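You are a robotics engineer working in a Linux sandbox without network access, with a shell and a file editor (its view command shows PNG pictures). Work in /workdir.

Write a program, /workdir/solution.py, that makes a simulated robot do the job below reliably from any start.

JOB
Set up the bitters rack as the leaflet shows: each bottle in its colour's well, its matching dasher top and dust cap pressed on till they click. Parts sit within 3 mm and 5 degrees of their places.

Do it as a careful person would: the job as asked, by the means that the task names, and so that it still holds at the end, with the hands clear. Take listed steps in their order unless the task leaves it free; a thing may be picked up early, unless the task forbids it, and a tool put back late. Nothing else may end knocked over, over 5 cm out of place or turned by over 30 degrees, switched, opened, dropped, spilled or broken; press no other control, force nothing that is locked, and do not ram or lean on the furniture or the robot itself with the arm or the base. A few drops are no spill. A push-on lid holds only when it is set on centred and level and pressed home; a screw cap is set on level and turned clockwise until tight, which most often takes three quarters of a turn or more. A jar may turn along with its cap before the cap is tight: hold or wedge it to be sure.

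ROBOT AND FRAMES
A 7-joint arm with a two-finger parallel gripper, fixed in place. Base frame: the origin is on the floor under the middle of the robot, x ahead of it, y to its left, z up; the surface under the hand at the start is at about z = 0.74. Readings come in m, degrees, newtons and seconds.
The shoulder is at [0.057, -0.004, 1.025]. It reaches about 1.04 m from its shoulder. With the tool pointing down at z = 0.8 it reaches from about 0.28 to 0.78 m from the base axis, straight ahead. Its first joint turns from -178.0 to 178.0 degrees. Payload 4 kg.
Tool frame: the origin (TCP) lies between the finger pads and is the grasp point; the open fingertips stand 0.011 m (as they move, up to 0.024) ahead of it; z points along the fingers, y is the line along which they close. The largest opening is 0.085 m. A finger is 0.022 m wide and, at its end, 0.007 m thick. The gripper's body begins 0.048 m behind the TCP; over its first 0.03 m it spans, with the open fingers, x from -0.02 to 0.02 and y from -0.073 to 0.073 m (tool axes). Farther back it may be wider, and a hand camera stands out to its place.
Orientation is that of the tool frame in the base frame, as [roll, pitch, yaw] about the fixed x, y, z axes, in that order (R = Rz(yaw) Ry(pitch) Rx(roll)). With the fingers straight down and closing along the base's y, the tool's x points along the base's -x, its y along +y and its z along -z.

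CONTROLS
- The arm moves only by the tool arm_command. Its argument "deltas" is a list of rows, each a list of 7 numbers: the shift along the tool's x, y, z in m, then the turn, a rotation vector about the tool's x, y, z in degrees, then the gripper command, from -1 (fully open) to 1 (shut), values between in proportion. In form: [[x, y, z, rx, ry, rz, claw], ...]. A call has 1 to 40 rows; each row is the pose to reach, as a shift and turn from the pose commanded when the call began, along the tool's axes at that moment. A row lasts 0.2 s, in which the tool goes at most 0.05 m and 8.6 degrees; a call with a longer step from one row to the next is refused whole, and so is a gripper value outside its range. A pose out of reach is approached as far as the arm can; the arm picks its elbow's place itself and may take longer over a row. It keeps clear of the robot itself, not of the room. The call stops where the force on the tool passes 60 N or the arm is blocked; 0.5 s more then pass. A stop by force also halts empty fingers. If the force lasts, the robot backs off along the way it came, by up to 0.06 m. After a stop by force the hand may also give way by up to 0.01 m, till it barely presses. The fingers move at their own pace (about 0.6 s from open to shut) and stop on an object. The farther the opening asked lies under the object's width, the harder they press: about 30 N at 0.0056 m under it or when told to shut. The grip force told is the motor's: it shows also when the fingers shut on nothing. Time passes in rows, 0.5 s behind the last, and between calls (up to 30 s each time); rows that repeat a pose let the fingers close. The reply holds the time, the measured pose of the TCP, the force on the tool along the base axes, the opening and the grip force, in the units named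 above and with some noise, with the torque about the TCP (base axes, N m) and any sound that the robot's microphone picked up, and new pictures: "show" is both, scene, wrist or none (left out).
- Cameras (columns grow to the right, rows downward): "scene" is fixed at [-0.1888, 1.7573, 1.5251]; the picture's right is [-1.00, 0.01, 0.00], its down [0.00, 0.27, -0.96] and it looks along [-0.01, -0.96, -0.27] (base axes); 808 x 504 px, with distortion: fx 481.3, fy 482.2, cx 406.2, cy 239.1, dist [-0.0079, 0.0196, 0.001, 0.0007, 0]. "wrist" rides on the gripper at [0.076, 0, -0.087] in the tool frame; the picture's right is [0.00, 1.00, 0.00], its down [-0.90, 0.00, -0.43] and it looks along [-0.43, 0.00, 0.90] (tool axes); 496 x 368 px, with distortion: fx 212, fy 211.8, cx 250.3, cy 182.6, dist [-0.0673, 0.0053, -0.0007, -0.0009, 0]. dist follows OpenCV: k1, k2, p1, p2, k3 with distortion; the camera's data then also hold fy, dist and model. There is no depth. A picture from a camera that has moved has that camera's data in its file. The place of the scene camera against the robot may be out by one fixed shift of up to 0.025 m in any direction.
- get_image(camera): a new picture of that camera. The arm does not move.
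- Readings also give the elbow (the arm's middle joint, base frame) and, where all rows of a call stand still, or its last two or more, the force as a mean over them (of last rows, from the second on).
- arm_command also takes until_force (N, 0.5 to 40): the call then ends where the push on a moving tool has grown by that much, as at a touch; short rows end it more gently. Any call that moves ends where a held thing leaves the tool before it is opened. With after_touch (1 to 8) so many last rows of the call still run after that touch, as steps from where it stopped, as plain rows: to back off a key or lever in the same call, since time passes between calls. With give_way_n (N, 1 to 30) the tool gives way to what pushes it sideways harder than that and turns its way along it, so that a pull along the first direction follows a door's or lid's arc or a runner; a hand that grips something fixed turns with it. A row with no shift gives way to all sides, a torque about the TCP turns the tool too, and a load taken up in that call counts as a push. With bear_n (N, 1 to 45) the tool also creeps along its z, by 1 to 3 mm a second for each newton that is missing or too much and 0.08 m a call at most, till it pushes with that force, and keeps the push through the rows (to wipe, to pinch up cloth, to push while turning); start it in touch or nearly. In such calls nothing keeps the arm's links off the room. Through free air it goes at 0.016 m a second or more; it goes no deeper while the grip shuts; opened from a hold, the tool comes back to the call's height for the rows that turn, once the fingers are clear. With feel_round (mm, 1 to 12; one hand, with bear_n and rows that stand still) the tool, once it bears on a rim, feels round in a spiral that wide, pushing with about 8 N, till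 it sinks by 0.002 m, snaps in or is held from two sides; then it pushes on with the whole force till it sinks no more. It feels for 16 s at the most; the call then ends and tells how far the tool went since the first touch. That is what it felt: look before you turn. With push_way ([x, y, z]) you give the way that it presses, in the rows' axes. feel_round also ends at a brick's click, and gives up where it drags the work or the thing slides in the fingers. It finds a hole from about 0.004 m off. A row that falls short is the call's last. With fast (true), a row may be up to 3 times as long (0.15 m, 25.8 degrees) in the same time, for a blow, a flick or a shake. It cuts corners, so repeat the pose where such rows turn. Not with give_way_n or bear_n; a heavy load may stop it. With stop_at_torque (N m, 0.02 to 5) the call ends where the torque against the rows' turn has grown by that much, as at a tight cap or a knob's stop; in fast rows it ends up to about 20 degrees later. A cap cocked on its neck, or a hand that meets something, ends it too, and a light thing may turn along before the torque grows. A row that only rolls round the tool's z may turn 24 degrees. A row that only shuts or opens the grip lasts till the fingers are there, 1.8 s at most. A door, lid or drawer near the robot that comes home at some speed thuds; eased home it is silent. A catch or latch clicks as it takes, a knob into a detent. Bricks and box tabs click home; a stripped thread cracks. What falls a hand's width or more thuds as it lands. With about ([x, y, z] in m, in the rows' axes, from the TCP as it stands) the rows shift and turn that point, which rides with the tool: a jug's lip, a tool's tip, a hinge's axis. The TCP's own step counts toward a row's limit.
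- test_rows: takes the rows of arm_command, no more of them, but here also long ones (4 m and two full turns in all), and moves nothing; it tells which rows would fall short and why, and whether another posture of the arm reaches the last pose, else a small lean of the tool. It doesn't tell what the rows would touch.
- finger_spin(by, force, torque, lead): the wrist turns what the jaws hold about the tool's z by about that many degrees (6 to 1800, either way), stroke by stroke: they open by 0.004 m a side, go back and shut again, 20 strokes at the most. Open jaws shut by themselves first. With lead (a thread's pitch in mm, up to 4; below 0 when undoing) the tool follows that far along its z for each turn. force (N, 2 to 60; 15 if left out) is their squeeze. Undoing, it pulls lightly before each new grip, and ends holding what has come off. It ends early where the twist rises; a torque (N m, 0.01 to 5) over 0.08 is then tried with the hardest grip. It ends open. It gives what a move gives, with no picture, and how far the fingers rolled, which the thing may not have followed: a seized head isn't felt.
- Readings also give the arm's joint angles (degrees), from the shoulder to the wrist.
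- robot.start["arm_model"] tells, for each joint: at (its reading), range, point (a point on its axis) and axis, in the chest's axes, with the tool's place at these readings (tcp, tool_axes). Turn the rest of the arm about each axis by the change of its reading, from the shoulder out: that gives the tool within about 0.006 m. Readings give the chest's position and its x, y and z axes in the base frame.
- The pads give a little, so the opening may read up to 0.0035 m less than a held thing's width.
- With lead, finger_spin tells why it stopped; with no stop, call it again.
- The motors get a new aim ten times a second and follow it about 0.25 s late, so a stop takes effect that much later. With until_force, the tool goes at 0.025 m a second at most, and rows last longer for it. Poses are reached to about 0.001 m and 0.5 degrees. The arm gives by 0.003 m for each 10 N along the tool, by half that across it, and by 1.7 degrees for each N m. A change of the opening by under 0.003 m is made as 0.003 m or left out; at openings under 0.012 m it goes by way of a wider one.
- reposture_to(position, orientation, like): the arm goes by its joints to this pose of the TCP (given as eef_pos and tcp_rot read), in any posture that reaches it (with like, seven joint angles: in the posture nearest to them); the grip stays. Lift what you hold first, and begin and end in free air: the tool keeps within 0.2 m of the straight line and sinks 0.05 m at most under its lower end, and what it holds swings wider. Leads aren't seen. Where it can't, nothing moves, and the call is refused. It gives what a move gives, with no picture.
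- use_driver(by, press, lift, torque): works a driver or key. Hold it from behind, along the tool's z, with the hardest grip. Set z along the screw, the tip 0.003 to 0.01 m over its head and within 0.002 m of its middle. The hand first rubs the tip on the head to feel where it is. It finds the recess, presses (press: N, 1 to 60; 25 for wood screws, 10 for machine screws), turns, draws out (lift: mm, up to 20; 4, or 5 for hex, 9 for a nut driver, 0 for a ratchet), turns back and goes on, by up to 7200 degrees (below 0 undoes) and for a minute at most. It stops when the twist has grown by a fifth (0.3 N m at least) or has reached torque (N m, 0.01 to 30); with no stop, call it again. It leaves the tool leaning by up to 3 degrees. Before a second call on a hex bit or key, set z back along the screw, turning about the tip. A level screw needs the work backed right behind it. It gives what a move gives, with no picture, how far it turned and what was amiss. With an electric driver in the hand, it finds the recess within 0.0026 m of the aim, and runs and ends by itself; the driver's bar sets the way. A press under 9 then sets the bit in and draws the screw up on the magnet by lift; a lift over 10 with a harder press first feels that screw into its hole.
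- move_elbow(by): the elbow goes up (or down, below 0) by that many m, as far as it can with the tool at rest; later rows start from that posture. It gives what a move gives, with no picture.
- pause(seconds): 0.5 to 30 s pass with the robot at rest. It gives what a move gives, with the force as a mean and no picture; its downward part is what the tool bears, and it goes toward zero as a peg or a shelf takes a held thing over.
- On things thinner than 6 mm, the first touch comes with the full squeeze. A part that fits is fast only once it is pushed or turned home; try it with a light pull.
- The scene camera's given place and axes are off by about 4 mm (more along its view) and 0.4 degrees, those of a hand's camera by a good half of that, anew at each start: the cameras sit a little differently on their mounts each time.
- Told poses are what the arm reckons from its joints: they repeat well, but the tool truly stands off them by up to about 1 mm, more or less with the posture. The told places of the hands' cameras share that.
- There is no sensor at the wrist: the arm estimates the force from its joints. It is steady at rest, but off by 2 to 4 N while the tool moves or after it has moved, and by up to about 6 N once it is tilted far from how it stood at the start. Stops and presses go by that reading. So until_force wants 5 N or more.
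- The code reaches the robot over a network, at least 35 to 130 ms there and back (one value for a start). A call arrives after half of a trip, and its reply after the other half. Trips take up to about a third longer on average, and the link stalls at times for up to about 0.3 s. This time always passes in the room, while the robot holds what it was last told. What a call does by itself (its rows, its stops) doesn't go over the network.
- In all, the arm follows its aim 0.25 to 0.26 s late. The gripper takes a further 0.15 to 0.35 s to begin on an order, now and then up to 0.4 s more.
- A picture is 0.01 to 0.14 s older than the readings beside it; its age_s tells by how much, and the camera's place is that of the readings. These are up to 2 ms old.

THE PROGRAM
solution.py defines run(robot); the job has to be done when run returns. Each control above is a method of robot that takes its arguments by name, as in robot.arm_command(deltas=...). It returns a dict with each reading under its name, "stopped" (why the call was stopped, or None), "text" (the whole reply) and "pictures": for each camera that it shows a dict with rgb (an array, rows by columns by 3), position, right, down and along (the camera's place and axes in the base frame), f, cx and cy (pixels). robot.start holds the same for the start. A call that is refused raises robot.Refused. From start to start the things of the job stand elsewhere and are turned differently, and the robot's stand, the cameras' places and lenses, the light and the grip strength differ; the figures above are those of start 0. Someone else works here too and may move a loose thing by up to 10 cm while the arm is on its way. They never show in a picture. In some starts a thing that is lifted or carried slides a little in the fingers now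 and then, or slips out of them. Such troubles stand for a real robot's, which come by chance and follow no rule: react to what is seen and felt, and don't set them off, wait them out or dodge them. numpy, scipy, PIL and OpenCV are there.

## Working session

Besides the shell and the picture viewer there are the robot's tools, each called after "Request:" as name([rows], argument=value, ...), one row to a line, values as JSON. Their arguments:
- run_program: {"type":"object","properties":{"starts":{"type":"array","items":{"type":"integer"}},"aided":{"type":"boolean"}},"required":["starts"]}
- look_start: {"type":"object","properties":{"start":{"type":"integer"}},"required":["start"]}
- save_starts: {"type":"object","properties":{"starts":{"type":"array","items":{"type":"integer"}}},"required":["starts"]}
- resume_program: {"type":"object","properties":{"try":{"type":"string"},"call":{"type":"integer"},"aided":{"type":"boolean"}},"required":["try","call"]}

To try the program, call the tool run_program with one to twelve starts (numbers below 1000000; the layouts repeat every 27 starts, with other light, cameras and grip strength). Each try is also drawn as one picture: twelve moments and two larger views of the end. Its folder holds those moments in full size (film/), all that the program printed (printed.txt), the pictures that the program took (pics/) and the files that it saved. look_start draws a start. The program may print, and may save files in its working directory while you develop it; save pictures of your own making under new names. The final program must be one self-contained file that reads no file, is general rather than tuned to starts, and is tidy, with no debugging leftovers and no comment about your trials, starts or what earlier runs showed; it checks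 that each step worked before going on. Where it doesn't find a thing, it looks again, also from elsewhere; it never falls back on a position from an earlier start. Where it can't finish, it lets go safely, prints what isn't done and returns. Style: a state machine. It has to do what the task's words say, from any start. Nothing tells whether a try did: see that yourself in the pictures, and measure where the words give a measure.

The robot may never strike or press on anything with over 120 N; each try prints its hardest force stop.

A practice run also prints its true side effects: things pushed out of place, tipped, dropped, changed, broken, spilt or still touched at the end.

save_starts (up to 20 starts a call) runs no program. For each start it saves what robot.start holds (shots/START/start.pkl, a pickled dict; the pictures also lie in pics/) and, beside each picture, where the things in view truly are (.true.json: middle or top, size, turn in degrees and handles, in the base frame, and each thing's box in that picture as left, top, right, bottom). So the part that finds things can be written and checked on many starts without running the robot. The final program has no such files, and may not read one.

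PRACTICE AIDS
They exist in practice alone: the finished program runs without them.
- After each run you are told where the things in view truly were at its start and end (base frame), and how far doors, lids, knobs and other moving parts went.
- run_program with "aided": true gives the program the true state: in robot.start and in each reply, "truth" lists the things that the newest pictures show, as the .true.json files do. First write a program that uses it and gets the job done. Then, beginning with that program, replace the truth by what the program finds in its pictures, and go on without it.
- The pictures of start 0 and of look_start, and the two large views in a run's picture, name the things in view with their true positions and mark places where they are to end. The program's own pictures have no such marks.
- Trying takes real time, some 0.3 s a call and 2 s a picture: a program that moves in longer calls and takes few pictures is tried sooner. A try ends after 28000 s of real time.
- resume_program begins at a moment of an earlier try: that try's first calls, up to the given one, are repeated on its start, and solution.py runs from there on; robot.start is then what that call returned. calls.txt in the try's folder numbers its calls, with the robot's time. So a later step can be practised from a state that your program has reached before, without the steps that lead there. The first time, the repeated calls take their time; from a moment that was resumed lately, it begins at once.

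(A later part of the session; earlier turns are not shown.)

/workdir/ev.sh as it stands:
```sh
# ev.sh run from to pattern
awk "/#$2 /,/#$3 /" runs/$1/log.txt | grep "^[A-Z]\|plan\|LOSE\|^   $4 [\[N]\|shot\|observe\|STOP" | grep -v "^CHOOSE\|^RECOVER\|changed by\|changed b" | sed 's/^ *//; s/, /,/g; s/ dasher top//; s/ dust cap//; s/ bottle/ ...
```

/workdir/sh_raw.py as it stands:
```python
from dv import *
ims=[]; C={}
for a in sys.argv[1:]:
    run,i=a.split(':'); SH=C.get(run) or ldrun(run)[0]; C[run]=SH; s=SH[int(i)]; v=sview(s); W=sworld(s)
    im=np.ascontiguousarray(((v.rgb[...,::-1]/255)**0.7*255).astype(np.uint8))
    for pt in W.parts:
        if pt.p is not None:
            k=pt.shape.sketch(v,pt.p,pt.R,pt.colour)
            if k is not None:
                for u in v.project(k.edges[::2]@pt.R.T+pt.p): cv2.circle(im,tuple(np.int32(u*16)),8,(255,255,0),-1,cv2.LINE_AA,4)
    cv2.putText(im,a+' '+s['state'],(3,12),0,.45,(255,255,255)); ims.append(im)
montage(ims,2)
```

```bash
cd /workdir; python3 sh_raw.py 024_start25:28 024_start25:29 024_start22:55 024_start22:56; sh ev.sh 024_start7 70 127 "yellow bottle" 1200;  sh ev.sh 024_start5 37 230 "\(purple\|orange\) bottle" 3500
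```

```text
LOSE yellow [0.402,-0.152,1.045]|SEARCH |shot 20|LOSE purple [0.379,-0.056,0.74]|yellow [0.551,-0.157,0.763] [0.19,0.98,0.0]|plan purple cost 1.7 beta -20 w 0.0236 open 0.048 |APPROACH purple|shot 21|obs True d[0.4,-0.6,0.0] a0.1 err[-0.2,1.2,-0.6] tilt 90.0/90|shot 22|obs True d[0.5,-0.9,0.0] a0.3 err[-0.0,0.2,-0.6] tilt 90.0/90|GRASP purple|CARRY purple|ALIGN purple|shot 23|INSERT purple|RELEASE purple|VERIFY purple|shot 24|plan orange cost 4.4 beta 90 w 0.0468 open 0.071 |APPROACH orange|shot 25|obs True d[-1.2,1.4,0.0] a0.5 err[0.1,1.0,-0.6] tilt 90.0/90|shot 26|obs True d[-1.9,-4.1,0.0] a0.1 err[-1.9,-3.0,-0.6] tilt 90.0/90|GRASP orange|CARRY orange|ALIGN orange|shot 27|INSERT orange|RELEASE orange|VERIFY orange|shot 28|LOSE yellow [0.551,-0.157,0.763]|SEARCH |shot 29|shot 30|shot 31|yellow [0.551,-0.157,0.763] [0.19,0.98,0.0]|LOSE yellow [0.551,-0.157,0.763]|SEARCH |

LOSE purple [0.55,0.167,1.021]|SEARCH |shot 13|purple [0.583,0.148,0.763] [0.11,-0.99,0.0]|orange [0.86,0.202,0.74] [0.0,0.0,1.0]|plan yellow cost 0.2 beta 0 w 0.0236 open 0.048 |APPROACH yellow|shot 14|obs True d[-1.5,-0.2,0.0] a0.0 err[0.6,-0.2,0.0] tilt 0.0/0|shot 15|obs True d[-0.5,0.2,0.0] a0.0 err[0.1,-0.0,0.0] tilt 0.0/0|GRASP yellow|CARRY yellow|LOSE yellow [0.68,-0.027,1.044]|SEARCH |shot 16|shot 17|shot 18|shot 19|shot 20|shot 21|shot 22|shot 23|shot 24|shot 25|shot 26|shot 27|shot 28|shot 29|shot 30|shot 31|shot 32|shot 33|shot 34|shot 35|shot 36|purple [0.583,0.148,0.763] [0.11,-0.99,0.0]|orange [0.86,0.202,0.74] [0.0,0.0,1.0]|plan green cost 0.7 beta 10 w 0.0236 open 0.048 |APPROACH green|shot 37|obs True d[-0.6,-1.2,0.0] a0.0 err[0.6,-0.1,0.0] tilt 0.0/0|shot 38|obs True d[-0.2,0.1,0.0] a0.0 err[0.4,0.0,0.0] tilt 0.0/0|GRASP green|CARRY green|LOSE green [0.631,0.376,1.063]|SEARCH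 |shot 39|purple [0.583,0.148,0.763] [0.11,-0.99,0.0]|orange [0.86,0.202,0.74] [0.0,0.0,1.0]|plan yellow cost 0.0 beta 0 w 0.0236 open 0.048 |APPROACH yellow|shot 40|obs True d[2.0,1.3,0.0] a0.0 err[4.1,-0.0,22.0] tilt 0.0/9|shot 41|obs True d[0.3,-0.5,0.0] a0.0 err[4.4,-0.5,22.0] tilt 0.0/9|GRASP yellow|LOSE yellow [0.677,-0.024,0.908]|SEARCH |shot 42|purple [0.583,0.148,0.763] [0.11,-0.99,0.0]|orange [0.86,0.202,0.74] [0.0,0.0,1.0]|plan yellow cost 0.0 beta 0 w 0.0236 open 0.048 |APPROACH yellow|shot 43|obs True d[0.1,0.3,0.0] a0.0 err[0.4,0.4,0.0] tilt 0.0/0|shot 44|obs True d[-0.1,-0.3,0.0] a0.0 err[0.3,0.1,0.0] tilt 0.0/0|VERIFY yellow|shot 45|plan green cost 3.0 beta 70 w 0.0468 open 0.071 |APPROACH green|shot 46|obs True d[-0.7,-0.8,0.0] a1.0 err[0.5,-0.6,-0.6] tilt 90.0/90|shot 47|obs True d[-0.6,0.4,0.0] a0.3 err[-0.4,-0.3,-0.6] tilt 90.0/90|GRASP green|CARRY green|ALIGN green|shot 48|INSERT green|RELEASE green|VERIFY green|shot 49|plan purple cost 5.0 beta 60 w 0.0468 open 0.055 |APPROACH purple|shot 50|obs True d[-1.1,-1.1,0.0] a0.6 err[0.8,-1.2,-0.6] tilt 90.0/90|shot 51|obs True d[9.9,-87.1,0.0] a179.9 err[-4.0,38.8,-0.6] tilt 90.0/90|LOSE orange [0.86,0.202,0.74]|SEARCH |shot 52|purple [0.591,0.06,0.763] [-0.11,0.99,0.0]|orange [0.86,0.202,0.74] [0.0,0.0,1.0]|plan purple cost 1.9 beta -20 w 0.0236 open 0.048 |APPROACH purple|shot 53|obs True d[-9.9,87.6,0.0] a180.0 err[0.7,-0.8,-0.6] tilt 90.0/90|plan purple cost 5.0 beta 60 w 0.0468 open 0.055 |APPROACH purple|shot 54|obs True d[-0.4,-0.1,0.0] a0.5 err[0.9,-0.8,-0.6] tilt 90.0/90|shot 55|obs True d[10.8,-87.3,0.0] a179.9 err[-4.2,38.9,-0.6] tilt 90.0/90|plan purple cost 1.9 beta -20 w 0.0236 open 0.048 |APPROACH purple|shot 56|obs True d[-10.7,87.2,0.0] a179.6 err[0.6,-1.0,-0.6] tilt 90.0/90|plan purple cost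 5.0 beta 60 w 0.0468 open 0.055 |APPROACH purple|shot 57|obs True d[-0.2,-0.0,0.0] a0.3 err[0.8,-1.0,-0.6] tilt 90.0/90|shot 58|obs True d[10.4,-87.3,0.0] a179.5 err[-4.1,38.8,-0.6] tilt 90.0/90|plan purple cost 1.9 beta -20 w 0.0236 open 0.048 |APPROACH purple|shot 59|obs True d[-9.9,87.5,0.0] a179.9 err[0.9,-0.9,-0.6] tilt 90.0/90|plan purple cost 5.0 beta 60 w 0.0468 open 0.055 |APPROACH purple|shot 60|obs True d[-0.3,-0.1,0.0] a0.2 err[0.8,-0.9,-0.6] tilt 90.0/90|shot 61|obs True d[10.5,-86.6,0.0] a179.9 err[-4.2,39.6,-0.6] tilt 90.0/90|plan purple cost 1.9 beta -20 w 0.0236 open 0.048 |APPROACH purple|shot 62|obs True d[-10.1,86.9,0.0] a179.8 err[1.0,-0.6,-0.6] tilt 90.0/90|LOSE orange [0.86,0.202,0.74]|SEARCH |shot 63|shot 64|shot 65|purple [0.581,0.148,0.763] [0.12,-0.99,0
```

View /workdir/tmp/a.png

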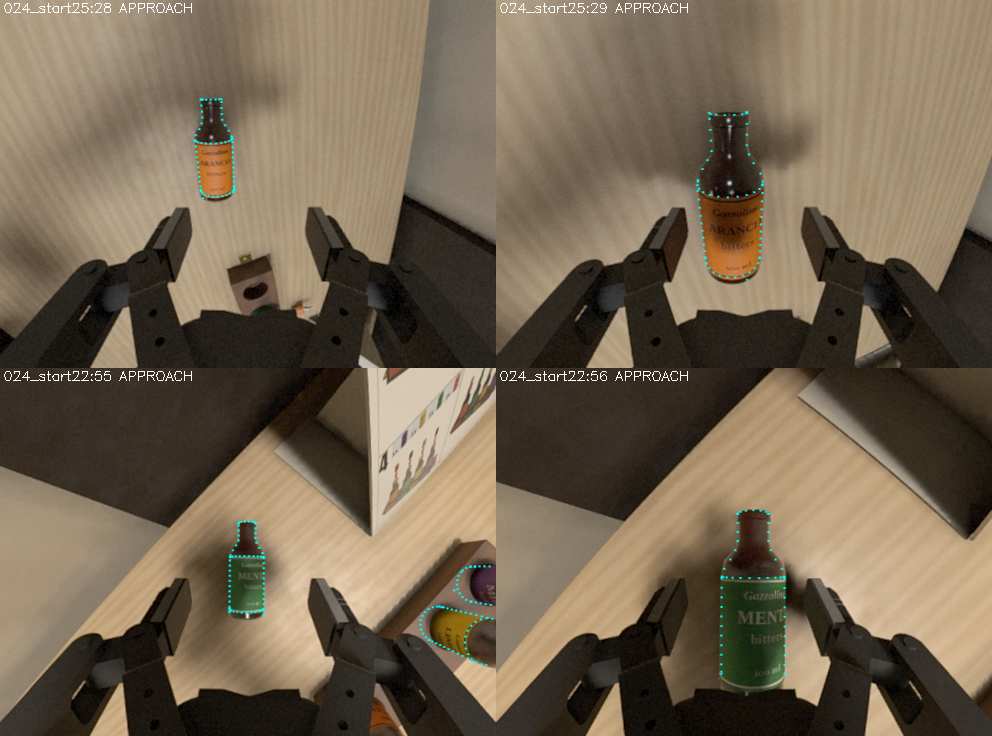

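```bash
cd /workdir; ls; wc -l src/*.py; cat src/a_base.py src/b_hand.py
```

```text
an7.py
ba.py
ba2.py
devlog.py
dv.py
e1.py
e2.py
e3.py
e4.py
e5.py
e6.py
e7.py
e8.py
ed.py
ev.sh
explib.py
fit0.py
geo.py
lay.py
lay2.py
lg.sh
mk.sh
pics
q.py
q2.py
runs
sh_al.py
sh_ap.py
sh_raw.py
shots
show.py
showp.py
solution.py
src
start0
stress.py
t1.py
t10.py
t11.py
t12.py
t2.py
t20.py
t21.py
t22.py
t23.py
t24.py
t25.py
t26.py
t27.py
t28.py
t29.py
t3.py
t30.py
t31.py
t32.py
t33.py
t4.py
t5.py
t6.py
t7.py
t8.py
t9.py
tmp
  197 src/a_base.py
   49 src/b_hand.py
  333 src/c_view.py
  396 src/d_world.py
  291 src/e_plan.py
  477 src/f_job.py
 1743 total
"""Sets up the bitters rack: bottles into their wells, then dasher tops, then dust caps.

Everything is found with the wrist camera, by fitting outlines of the known parts to its
pictures. Grasps and paths are checked against a model of what was found.
"""
import copy
import itertools
from dataclasses import dataclass, replace
from enum import Enum, auto

import cv2
import numpy as np
from scipy.optimize import linear_sum_assignment
from scipy.spatial.transform import Rotation

# ---------------------------------------------------------------------------- geometry

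UP = np.array([0.0, 0.0, 1.0])


def unit(v):
    v = np.asarray(v, float)
    return v / (np.linalg.norm(v, axis=-1, keepdims=True) + 1e-12)


def turn(axis, degrees):
    """Rotation matrices about a coordinate axis (0, 1 or 2), one for each angle."""
    a = np.radians(np.asarray(degrees, float))
    i, j = (axis + 1) % 3, (axis + 2) % 3
    R = np.zeros(a.shape + (3, 3))
    R[..., axis, axis] = 1
    R[..., i, i] = R[..., j, j] = np.cos(a)
    R[..., j, i] = np.sin(a)
    R[..., i, j] = -np.sin(a)
    return R


def heading(degrees):
    """Level unit vectors."""
    return turn(2, degrees)[..., 0]


def bearing(v):
    return np.degrees(np.arctan2(v[..., 1], v[..., 0]))


def wrap(degrees):
    return (degrees + 180) % 360 - 180


def angle_between(a, b):
    return np.degrees(np.arccos(np.clip(np.sum(unit(a) * unit(b), -1), -1, 1)))


def frame_along(axis, toward=(1.0, 0.013, 0.007)):
    """A rotation whose z is the axis and whose x lies on the side of `toward`."""
    z = unit(axis)
    y = unit(np.cross(z, toward))
    return np.stack([np.cross(y, z), y, z], -1)


def tool_frame(yaw, lean):
    """Fingers down, then swung by `lean` toward `yaw`, the side on which the camera is."""
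    return turn(2, yaw) @ turn(1, -np.asarray(lean)) @ np.diag([1.0, -1.0, -1.0])


def transposed(R):
    return np.swapaxes(R, -1, -2)


def rotated(R, v):
    return (R @ np.asarray(v, float)[..., None])[..., 0]


def rotation_vector(R):
    return Rotation.from_matrix(R).as_rotvec(degrees=True)


# ---------------------------------------------------------------------------- the arm

FULL_OPENING = 0.085


class Kinematics:
    """The arm as three links with a spherical wrist; solved with the elbow on top."""

    def __init__(self, start):
        model = start["arm_model"]
        points, axes = np.array(model["point"]), np.array(model["axis"])
        self.shoulder = np.array(start["chest position"]) + [*points[0, :2], points[1, 2]]
        self.upper = abs((points[3] - points[1]) @ axes[2])
        self.fore = abs((points[5] - points[3]) @ axes[4])
        self.hand = abs((np.array(model["tcp"]) - points[5]) @ axes[6])
        self.low, self.high = np.array(model["range"]).T
        self.low[1] = -6.0  # farther back the elbow meets the robot's mast

    def forward(self, q):
        """Returns the TCP, the tool's axes, the elbow and the wrist."""
        R = turn(2, q[..., 0]) @ turn(1, q[..., 1])
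        elbow = self.shoulder + self.upper * R[..., 2]
        R = R @ turn(2, -q[..., 2]) @ turn(1, q[..., 3])
        wrist = elbow + self.fore * R[..., 2]
        R = R @ turn(2, -q[..., 4]) @ turn(1, q[..., 5]) @ turn(2, 180 - q[..., 6])
        return wrist + self.hand * R[..., 2], R, elbow, wrist

    def inverse(self, p, R):
        """Returns joint angles for each pose, and how many degrees they keep from a limit."""
        d = p - self.hand * R[..., 2] - self.shoulder
        span = np.linalg.norm(d, axis=-1)
        cosine = (span ** 2 - self.upper ** 2 - self.fore ** 2) / (2 * self.upper * self.fore)
        bend = np.arccos(np.clip(cosine, -1, 1))
        inner = np.arctan2(self.fore * np.sin(bend), self.upper + self.fore * np.cos(bend))
        q1, q2, q4 = bearing(d), angle_between(d, UP) - np.degrees(inner), np.degrees(bend)
        W = transposed(turn(2, q1) @ turn(1, q2 + q4)) @ R
        q5, q6 = -bearing(W[..., 2]), angle_between(W[..., 2], UP)
        flip = np.abs(q5) > 90
        q5, q6 = np.where(flip, wrap(q5 + 180), q5), np.where(flip, -q6, q6)
        rest = transposed(turn(2, -q5) @ turn(1, q6)) @ W
        q = np.stack([q1, q2, 0 * q1, q4, q5, q6, wrap(180 - bearing(rest[..., 0]))], -1)
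        slack = np.minimum(q - self.low, self.high - q).min(-1)
        return q, np.minimum(slack, q4 - 12)

    def radial(self, p):
        """The level direction from the shoulder to p."""
        return unit((p - self.shoulder) * [1, 1, 0])


class Slip(Exception):
    """The held part has left the fingers."""


class Arm:
    """Moves of the tool in the base frame, with the newest readings."""

    def __init__(self, robot):
        self.robot = robot
        self.kin = Kinematics(robot.start)
        self.opening = FULL_OPENING
        self.holding = self.clicked = False
        self.read(robot.start)

    def read(self, reply, aim=None):
        """Takes in a reply. `aim` is the pose that was commanded; it is kept if the tool got there."""
        self.reply = reply
        self.p = np.array(reply["eef_pos"], float)
        self.R = Rotation.from_euler("xyz", reply["tcp_rot"], degrees=True).as_matrix()
        self.q = np.array(reply["joint angles"], float)
        self.width = reply["width"]
        self.stopped = reply.get("stopped")
        self.clicked |= "snap" in str(reply.get("heard"))
        reached = (aim is not None and not self.stopped and np.linalg.norm(aim[0] - self.p) < 0.0015
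                   and np.linalg.norm(rotation_vector(aim[1].T @ self.R)) < 0.7)
        self.aim_p, self.aim_R = aim if reached else (self.p, self.R)
        if self.holding and self.width < 0.003:
            raise Slip

    def send(self, points, frames, **options):
        """Runs one row for each pose, at the present opening."""
        claw = np.clip(1 - 2 * self.opening / FULL_OPENING, -1, 1)
        points, frames = np.array(points), np.array(frames)
        rows = np.c_[(points - self.aim_p) @ self.aim_R, rotation_vector(self.aim_R.T @ frames),
                     np.full(len(points), claw)]
        self.read(self.robot.arm_command(deltas=rows.tolist(), **options), (points[-1], frames[-1]))

    def stay(self, **options):
        self.send([self.aim_p], [self.aim_R], **options)

    def grip(self, opening):
        if opening != self.opening or abs(self.width - opening) > 0.004:
            self.opening = opening
            self.stay()

    def pause(self, seconds):
        self.read(self.robot.pause(seconds=seconds), (self.aim_p, self.aim_R))

    def line(self, p, R=None, pace=0.04, rest=1, **options):
        """Goes straight to a pose, `pace` metres a row, and stays there for `rest` rows."""
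        spin = np.zeros(3) if R is None else rotation_vector(self.aim_R.T @ R)
        count = int(max(np.linalg.norm(p - self.aim_p) / pace, np.linalg.norm(spin) / 7)) + 1
        share = np.r_[np.linspace(0, 1, count + 1)[1:], np.ones(rest)][:, None]
        points = self.aim_p + share * (p - self.aim_p)
        frames = self.aim_R @ Rotation.from_rotvec(share * spin, degrees=True).as_matrix()
        for first in range(0, len(share), 40):
            self.send(points[first:first + 40], frames[first:first + 40], **options)
            if self.stopped:
                return

    def swing(self, q):
        """Goes to a posture by the joints; tells whether the robot took the order."""
        p, R = self.kin.forward(q)[:2]
        angles = Rotation.from_matrix(R).as_euler("xyz", degrees=True)
        try:
            reply = self.robot.reposture_to(position=p.tolist(), orientation=angles.tolist(), like=q.tolist())
        except self.robot.Refused:
            return False
        self.read(reply, (p, R))
        return True

# ---------------------------------------------------------------------------- the hand's shape

CAMERA_AT = np.array([0.0758, 0.0, -0.0867])
CAMERA_AXES = np.array([[0, 1, 0], [-0.903, 0, -0.4297], [-0.4297, 0, 0.903]]).T


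def fingertip_reach(opening):
    """How far the fingertips stand ahead of the TCP."""
    return np.sqrt(0.0575 ** 2 - (opening / 2 - 0.0057) ** 2) - 0.033


def slab(half_width, corners, spacing):
    """Points on a prism: a polygon in the tool's y and z, drawn out along x."""
    corners = np.array(corners, float)
    rim = np.vstack([np.linspace(a, b, int(np.linalg.norm(b - a) / spacing) + 1, endpoint=False)
                     for a, b in zip(corners, np.roll(corners, -1, 0))])
    across = np.linspace(-half_width, half_width, int(2 * half_width / spacing) + 2)
    return np.array([[x, y, z] for x in across for y, z in rim])


def hand_solids(opening):
    """The links of both fingers and the palm, as clouds of points in the tool frame."""
    y, tip = opening / 2, fingertip_reach(opening)
    knuckle = np.array([y + 0.0075, tip - 0.0445])
    root = np.array([0.0132, -0.0775])
    side = unit((knuckle - root)[::-1] * [1, -1])
    finger = [
        slab(0.011, [(y, tip), (y + 0.007, tip), (y + 0.014, tip - 0.025), (y + 0.014, tip - 0.04),
                     (y, tip - 0.04)], 0.008),
        slab(0.0135, [(y + 0.014, tip - 0.038), (y + 0.03, tip - 0.047), (y + 0.031, tip - 0.055),
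                      (0.069, -0.066 - 0.5 * y), (0.035, -0.09), knuckle], 0.014),
        slab(0.0195, [knuckle + [-0.004, 0.005], knuckle + 0.006 * side + [0, 0.004],
                      root + 0.006 * side, root - 0.006 * side], 0.02)]
    palm = slab(0.0375, [(-0.03, -0.064), (0.03, -0.064), (0.04, -0.09), (-0.04, -0.09)], 0.02)
    return finger + [cloud * [1, -1, 1] for cloud in finger] + [palm]


def hand_body(opening):
    """Points on the hand and its camera, and the room that each should have."""
    camera = slab(0.033, [(-0.045, -0.075), (0.045, -0.075), (0.045, -0.125), (-0.045, -0.125)], 0.02)
    clouds = hand_solids(opening) + [camera + [0.063, 0, 0]]
    room = [0, 0.002, 0.002, 0, 0.002, 0.002, 0.004, 0.008]
    return np.vstack(clouds), np.repeat(room, [len(cloud) for cloud in clouds])


def lowest_point(p, R, points):
    """How low some points of the tool lie at each pose."""
    return p[..., 2] + (R[..., 2, :] @ points.T).min(-1)
```

```bash
cd /workdir; cat src/c_view.py
```

```text
# ---------------------------------------------------------------------------- pictures

COLOURS = ("purple", "yellow", "green", "orange")
WOOD_CHROMA = np.array([0.25, -0.39])  # the table's log(red / green) and log(blue / green)


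def ramp(value, zero, one):
    return np.clip((value - zero) / (one - zero), 0, 1)


def chroma(rgb):
    """Log colour ratios and brightness of a picture."""
    soft = cv2.GaussianBlur(rgb.astype(np.float32), (0, 0), 0.7)
    log = np.log(soft + 4)
    return log[..., ::2] - log[..., 1:2], soft.max(-1)


def colour_cast(pictures):
    """The camera's tint, taken from the table, which fills most of the bright pixels."""
    ratios, bright = chroma(np.vstack([picture["rgb"] for picture in pictures]))
    wood = (bright > np.percentile(bright, 70)) & (ratios[..., 0] - ratios[..., 1] > 0.25)
    return (np.median(ratios[wood], 0) - WOOD_CHROMA).astype(np.float32)


def material_maps(rgb, cast):
    """For each material, how much each pixel looks like it (0 to 1)."""
    ratios, bright = chroma(rgb)
    u, v = np.moveaxis(ratios - cast, -1, 0)
    level = bright / np.percentile(bright, 85)
    dim, lit = ramp(level, 0.55, 0.2), ramp(bright, 8, 16)
    maps = {
        "purple": ramp(v, -0.2, 0.1) * ramp(u, 0.17, 0.3) * lit,
        "yellow": ramp(v + 0.25 * dim, -0.6, -1.0) * ramp(u + 0.1 * v, 0.52, 0.4) * lit,
        "green": ramp(u, 0.08, -0.14) * ramp(v, -0.2, -0.35) * lit,
        "orange": ramp(v + 0.15 * dim, -0.5, -0.75) * ramp(u + 0.1 * v - 0.15 * dim, 0.38, 0.55) * lit,
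        "white": ramp(u - v, 0.48, 0.36) * ramp(level, 0.3, 0.5),
        "brown": ramp(u + 0.6 * v, 0.06, 0.16) * ramp(level, 0.85, 0.7)}
    maps["wood"] = (ramp(np.abs(u + 0.6 * v), 0.14, 0.07) * ramp(np.abs(v + 0.48), 0.26, 0.18)
                    * ramp(level, 0.3, 0.5))
    return maps


def edge_map(rgb):
    """The colour gradient's tensor (xx, xy, yy), relative to the brightness nearby."""
    image = cv2.GaussianBlur(rgb.astype(np.float32), (0, 0), 0.6)
    scale = 8 * (cv2.GaussianBlur(image.mean(-1), (0, 0), 4) + 25)[..., None]
    gx, gy = (cv2.Sobel(image, -1, dx, 1 - dx) / scale for dx in (1, 0))
    return np.stack([(gx * gx).sum(-1), (gx * gy).sum(-1), (gy * gy).sum(-1)], -1)


def sample(image, pixels, method=cv2.INTER_LINEAR):
    if not pixels.size:
        return np.zeros(pixels.shape[:-1] + image.shape[2:])
    flat = pixels.reshape(-1, pixels.shape[-2], 2).astype(np.float32)
    return cv2.remap(image, flat, None, method).reshape(pixels.shape[:-1] + image.shape[2:])


def mounted(correction):
    """The camera's place and axes in the tool frame, given a shift (m) and a turn (degrees)."""
    spin = Rotation.from_rotvec(correction[..., 3:], degrees=True).as_matrix()
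    return CAMERA_AT + correction[..., :3], spin @ CAMERA_AXES


class View:
    """A picture of the wrist camera, prepared for fitting."""

    def __init__(self, shot, cast, correction):
        picture, self.tool_p, self.tool_R, self.opening = shot
        self.focal = np.array([picture["f"], picture.get("fy", picture["f"])], np.float32)
        self.centre = np.array([picture["cx"], picture["cy"]], np.float32)
        self.distortion = [float(k) for k in picture.get("dist", np.zeros(5))]
        self.maps = material_maps(picture["rgb"], cast)
        self.edges = edge_map(picture["rgb"])
        self.mount(correction)

    def mount(self, correction):
        at, axes = mounted(correction)
        self.eye, self.axes = self.tool_p + self.tool_R @ at, self.tool_R @ axes
        self.open = np.zeros(self.edges.shape[:2], np.float32)
        self.open[3:-3, 3:-3] = 1
        for cloud in hand_solids(self.opening):
            self.cover(cloud @ self.tool_R.T + self.tool_p)

    def cover(self, points):
        """Marks what a convex solid hides."""
        local = (points - self.eye) @ self.axes
        local = local[np.hypot(local[:, 0], local[:, 1]) < 2.0 * local[:, 2]]
        if len(local):
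            cv2.fillConvexPoly(self.open, cv2.convexHull(np.int32(self.pixels(local).round())), 0)

    def pixels(self, local):
        """Projects points given in the camera's frame."""
        depth = np.maximum(local[..., 2], 0.48 * np.hypot(local[..., 0], local[..., 1]) + 1e-6)
        x, y = local[..., 0] / depth, local[..., 1] / depth
        k1, k2, p1, p2, k3 = self.distortion
        r2 = x * x + y * y
        grow = 1 + r2 * (k1 + r2 * (k2 + r2 * k3)) + 2 * (p1 * y + p2 * x)
        return np.stack([x * grow + p2 * r2, y * grow + p1 * r2], -1) * self.focal + self.centre

    def project(self, points):
        return self.pixels((points - self.eye) @ self.axes)

    def sees(self, points):
        return sample(self.open, self.project(points)) > 0.99

    def ray(self, pixel):
        flat = (pixel - self.centre) / self.focal
        for _ in range(12):
            flat = flat + (pixel - self.pixels(np.r_[flat, 1])) / self.focal
        return self.axes @ np.r_[flat, 1]

    def spots(self, colour):
        """The ray to each patch of a colour, with the patch's area at unit distance."""
        patch = (self.maps[colour] * self.open > 0.5).astype(np.uint8)
        _, _, stats, middles = cv2.connectedComponentsWithStats(patch)
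        return [(self.ray(middle), area / self.focal.prod())
                for middle, area in zip(middles[1:], stats[1:, cv2.CC_STAT_AREA]) if area >= 10]


# ---------------------------------------------------------------------------- fitting

TERM_WEIGHTS = np.array([1.0, 0.3])  # of edges and of material, in a fit's score


@dataclass
class Sketch:
    """What a thing should look like in one view, as points in the thing's own frame."""
    view: View
    edges: np.ndarray
    tangents: np.ndarray
    edge_weights: np.ndarray
    material: str
    probes: np.ndarray
    probe_weights: np.ndarray  # above 0 where the material should show, below 0 where not
    seen: np.ndarray  # the shares of the edges and of the material that nothing hides

    def terms(self, p, R, camera=None):
        """How well the edges and the material agree with the picture, for many poses."""
        eye, axes = camera or (self.view.eye, self.view.axes)
        origin = rotated(transposed(axes), p - eye)[:, None].astype(np.float32)
        spin = (transposed(R) @ axes).astype(np.float32)
        local = self.edges @ spin + origin
        pixels = self.view.pixels(local)
        step = self.view.pixels(local + 1e-3 * self.tangents @ spin) - pixels
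        tx, ty = step[..., 0], step[..., 1]
        xx, xy, yy = np.moveaxis(sample(self.view.edges, pixels, cv2.INTER_CUBIC), -1, 0)
        across = ((xx - yy) * (ty * ty - tx * tx) - 4 * xy * tx * ty) / (tx * tx + ty * ty + 1e-9)
        sharp = np.sqrt(np.maximum(across, 0))
        shown = sample(self.view.maps[self.material], self.view.pixels(self.probes @ spin + origin))
        return np.stack([(sharp / (sharp + 0.15)) @ self.edge_weights, shown @ self.probe_weights], -1)


def sketch(view, p, R, edges, tangents, material, probes, inside, hidden=None):
    """Makes a sketch from those points that the view shows; None if they are too few."""
    def visible(points):
        world = points @ R.T + p
        return view.sees(world) & (True if hidden is None else ~hidden(world, view.eye))

    length = np.linalg.norm(np.cross(tangents @ R.T, unit(edges @ R.T + p - view.eye)), axis=1)
    on, probed = visible(edges), visible(probes)
    seen = np.array([length[on].sum() / length.sum(), probed[inside].sum() / (inside.sum() + 5)])
    if seen[0] < 0.15:
        return None
    inside = inside[probed]
    weights = np.where(inside, 1 / max(inside.sum(), 1), -1 / max((~inside).sum(), 1))
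    return Sketch(view, np.float32(edges[on]), np.float32(tangents[on]), length[on] / length[on].sum(),
                  material, np.float32(probes[probed]), weights, seen)


def climb(score, start, spread, rounds=10, count=80):
    """Maximises a function of many rows at once, by the cross-entropy method."""
    random = np.random.default_rng(0)
    mean, root = np.array(start, float), np.diag(np.array(spread, float))
    for _ in range(rounds):
        half = random.standard_normal((count // 2, len(mean))) @ root.T
        trials = mean + np.vstack([half, -half])
        best = trials[np.argsort(-score(trials))[:count // 6]]
        scatter = (best - mean).T @ (best - mean) / len(best)
        root = np.linalg.cholesky(0.3 * root @ root.T + 0.7 * scatter + 1e-16 * np.eye(len(mean)))
        mean = best.mean(0)
    return mean


def freedoms(shifts=(), turns=()):
    """Rows of shift (m) and turn (degrees): the ways in which a pose is in doubt, and how much."""
    return np.array([np.r_[v, 0, 0, 0] for v in shifts] + [np.r_[0, 0, 0, v] for v in turns], float)


def level_freedoms(shift, yaw=None):
    return freedoms(shift * np.eye(3)[:2], [] if yaw is None else [yaw * UP])


def displaced(p, R, moves, pivot=None):
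    spin = Rotation.from_rotvec(moves[..., 3:], degrees=True).as_matrix()
    pivot = p if pivot is None else pivot
    return pivot + spin @ (p - pivot) + moves[..., :3], spin @ R


@dataclass
class Fit:
    p: np.ndarray
    R: np.ndarray
    edges: float = 0.0
    material: float = 0.0

    @property
    def score(self):
        return TERM_WEIGHTS @ [self.edges, self.material]

    @property
    def hidden(self):
        return self.edges == 0

    @property
    def good(self):
        """Enough to believe in a part at a new place."""
        return self.edges > 0.25 and self.material > 0.25 and self.score > 0.4

    @property
    def tracked(self):
        """Enough to believe in a part where it is expected."""
        return self.edges > 0.42 or (self.score > 0.33 and self.material > 0.08)


def refine(model, views, p, R, moves, material, hidden=None, pivot=None, pull=0.0, passes=(1.0, 0.3), rounds=8):
    """Fits a model's pose to the views; `pull` draws it toward the pose given."""
    def pose(x):
        return displaced(p, R, x @ moves, pivot)

    def terms(x):
        poses = pose(x)
        return sum(s.seen * s.terms(*poses) for s in sketches) / (sum(s.seen for s in sketches) + [0, 0.03])

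    def score(x):
        return terms(x) @ TERM_WEIGHTS - pull * np.log1p(x * x).sum(1)

    offset = np.zeros(len(moves))
    for spread in passes:
        sketches = [s for s in (model.sketch(view, *pose(offset), material, hidden) for view in views) if s]
        if not sketches:
            return Fit(p, R)
        offset = climb(score, offset, [spread] * len(moves), rounds, 30 * len(moves))
    return Fit(*pose(offset), *terms(offset[None])[0])


def circle(centre, radius, count):
    """Points and tangents of a level circle."""
    angles = np.arange(count) * 360 / count
    return np.asarray(centre) + radius * heading(angles), heading(angles + 90)


def segment(a, b, count):
    a, b = np.array(a, float), np.array(b, float)
    return a + np.linspace(0.04, 0.96, count)[:, None] * (b - a), np.tile(unit(b - a), (count, 1))


def joined(curves):
    return tuple(np.vstack(column) for column in zip(*curves))


class Shape:
    """A part that is round about its z, which points up once the part is in its place."""

    def __init__(self, name, profile, rings, coloured, spacing, rests):
        self.name, self.coloured, self.spacing = name, np.array(coloured) / 1e3, spacing / 1e3
        self.rests = [(rise, height / 1e3) for rise, height in rests]
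        self.heights, self.radii = np.array(profile, float).T / 1e3
        self.low, self.high, self.girth = self.heights[0], self.heights[-1], self.radii.max()
        self.extent = np.hypot(self.heights, self.radii).max()
        self.rings = joined([circle([0, 0, h / 1e3], r / 1e3, int(6.3 * r / spacing) + 6) for h, r in rings])

    def radius(self, h):
        return np.interp(h, self.heights, self.radii, left=0, right=0)

    def surface(self, p, R):
        """Points all over the part, at a pose."""
        rings = [circle(h * UP, r, 12)[0] for h, r in zip(self.heights, self.radii)]
        return np.vstack(rings) @ R.T + p

    def distance(self, local):
        """From points to the part, taken as a stack of cylinders."""
        r, h = np.hypot(local[..., :1], local[..., 1:2]), local[..., 2:]
        tall = np.diff(self.heights) > 1e-4
        low, high = self.heights[:-1][tall], self.heights[1:][tall]
        out, past = r - np.maximum(self.radii[:-1], self.radii[1:])[tall], np.maximum(low - h, h - high)
        return (np.hypot(np.maximum(out, 0), np.maximum(past, 0)) + np.minimum(np.maximum(out, past), 0)).min(-1)

    def first_hit(self, points, eye):
        """Where the sight lines through points enter the part: how far past the point, and how high."""
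        share = np.linspace(-1, 0.6, 100)
        ahead = (0.6 * share ** 3 + 0.4 * share) * (self.high - self.low)
        walk = points[:, None] + ahead[:, None] * unit(points - eye)[:, None]
        within = np.hypot(walk[..., 0], walk[..., 1]) < self.radius(walk[..., 2]) - 2e-4
        first, hit = within.argmax(1), within.any(1)
        return np.where(hit, ahead[first], np.inf), np.where(hit, walk[np.arange(len(points)), first, 2], np.inf)

    def outline(self, eye):
        """The silhouette and the rings that are visible from a point."""
        h = np.arange(self.low + self.spacing / 2, self.high, self.spacing)
        r, slope = self.radius(h), (self.radius(h + 1e-4) - self.radius(h - 1e-4)) / 2e-4
        cosine = (r + slope * (eye[2] - h)) / (np.hypot(eye[0], eye[1]) + 1e-9)
        h, r, slope, cosine = (a[np.abs(cosine) < 1] for a in (h, r, slope, cosine))
        curves = [self.rings]
        for side in (-1, 1):
            out = heading(bearing(eye) + side * np.degrees(np.arccos(cosine)))
            curves.append((r[:, None] * out + h[:, None] * UP, unit(slope[:, None] * out + UP)))
        points, tangents = joined(curves)
        visible = self.first_hit(points, eye)[0] > -1e-3
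        return points[visible], tangents[visible]

    def sketch(self, view, p, R, colour, hidden=None):
        eye = (view.eye - p) @ R
        edges, tangents = self.outline(eye)
        rim = np.abs(edges[:, 2] - self.coloured.mean()) < np.ptp(self.coloured) / 2 + 1e-4
        across = unit(np.cross(tangents[rim], edges[rim] - eye)) * np.linalg.norm(eye) / view.focal[0]
        probes = np.vstack([edges[rim][i::2] + side * gap * across[i::2]
                            for i, gap in enumerate((1.5, 3.5)) for side in (-1, 1)])
        height = self.first_hit(probes, eye)[1]
        inside = (height >= self.coloured[0]) & (height <= self.coloured[1])
        return sketch(view, p, R, edges, tangents, colour, probes, inside, hidden)


# Profiles and rings are (height, radius) in mm. Rests are the ways in which a part stays on a level
# surface: the rise of its axis in degrees, and the height of its colour's middle in mm.
BOTTLE = Shape("bottle", [(0, 22), (2, 23.4), (80, 23.4), (86, 21.6), (94, 16.2), (103, 11.8), (128, 11.8)],
               rings=[(9, 23.4), (80, 23.4), (127.7, 11.9), (127.7, 7.8)], coloured=(9, 80), spacing=3.5,
               rests=[(90, 44.5), (0, 23.4)])
TOP = Shape("dasher top", [(-22, 6), (-18, 7.5), (-6.01, 7.5), (-6, 13), (6, 13), (6.01, 4), (20, 4), (30, 2.5)],
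            rings=[(-22, 6), (-6, 7.5), (-6, 13), (6, 13), (6, 4), (30, 2.5)], coloured=(-6, 6), spacing=1.8,
            rests=[(0, 13), (90, 22), (24, 14.3), (-23, 14.3)])
CAP = Shape("dust cap", [(0, 8), (26, 8), (28.5, 6.5), (30, 3)],
            rings=[(0, 8), (0, 5), (27, 7.5)], coloured=(0, 30), spacing=1.8, rests=[(90, 15), (0, 8)])
```

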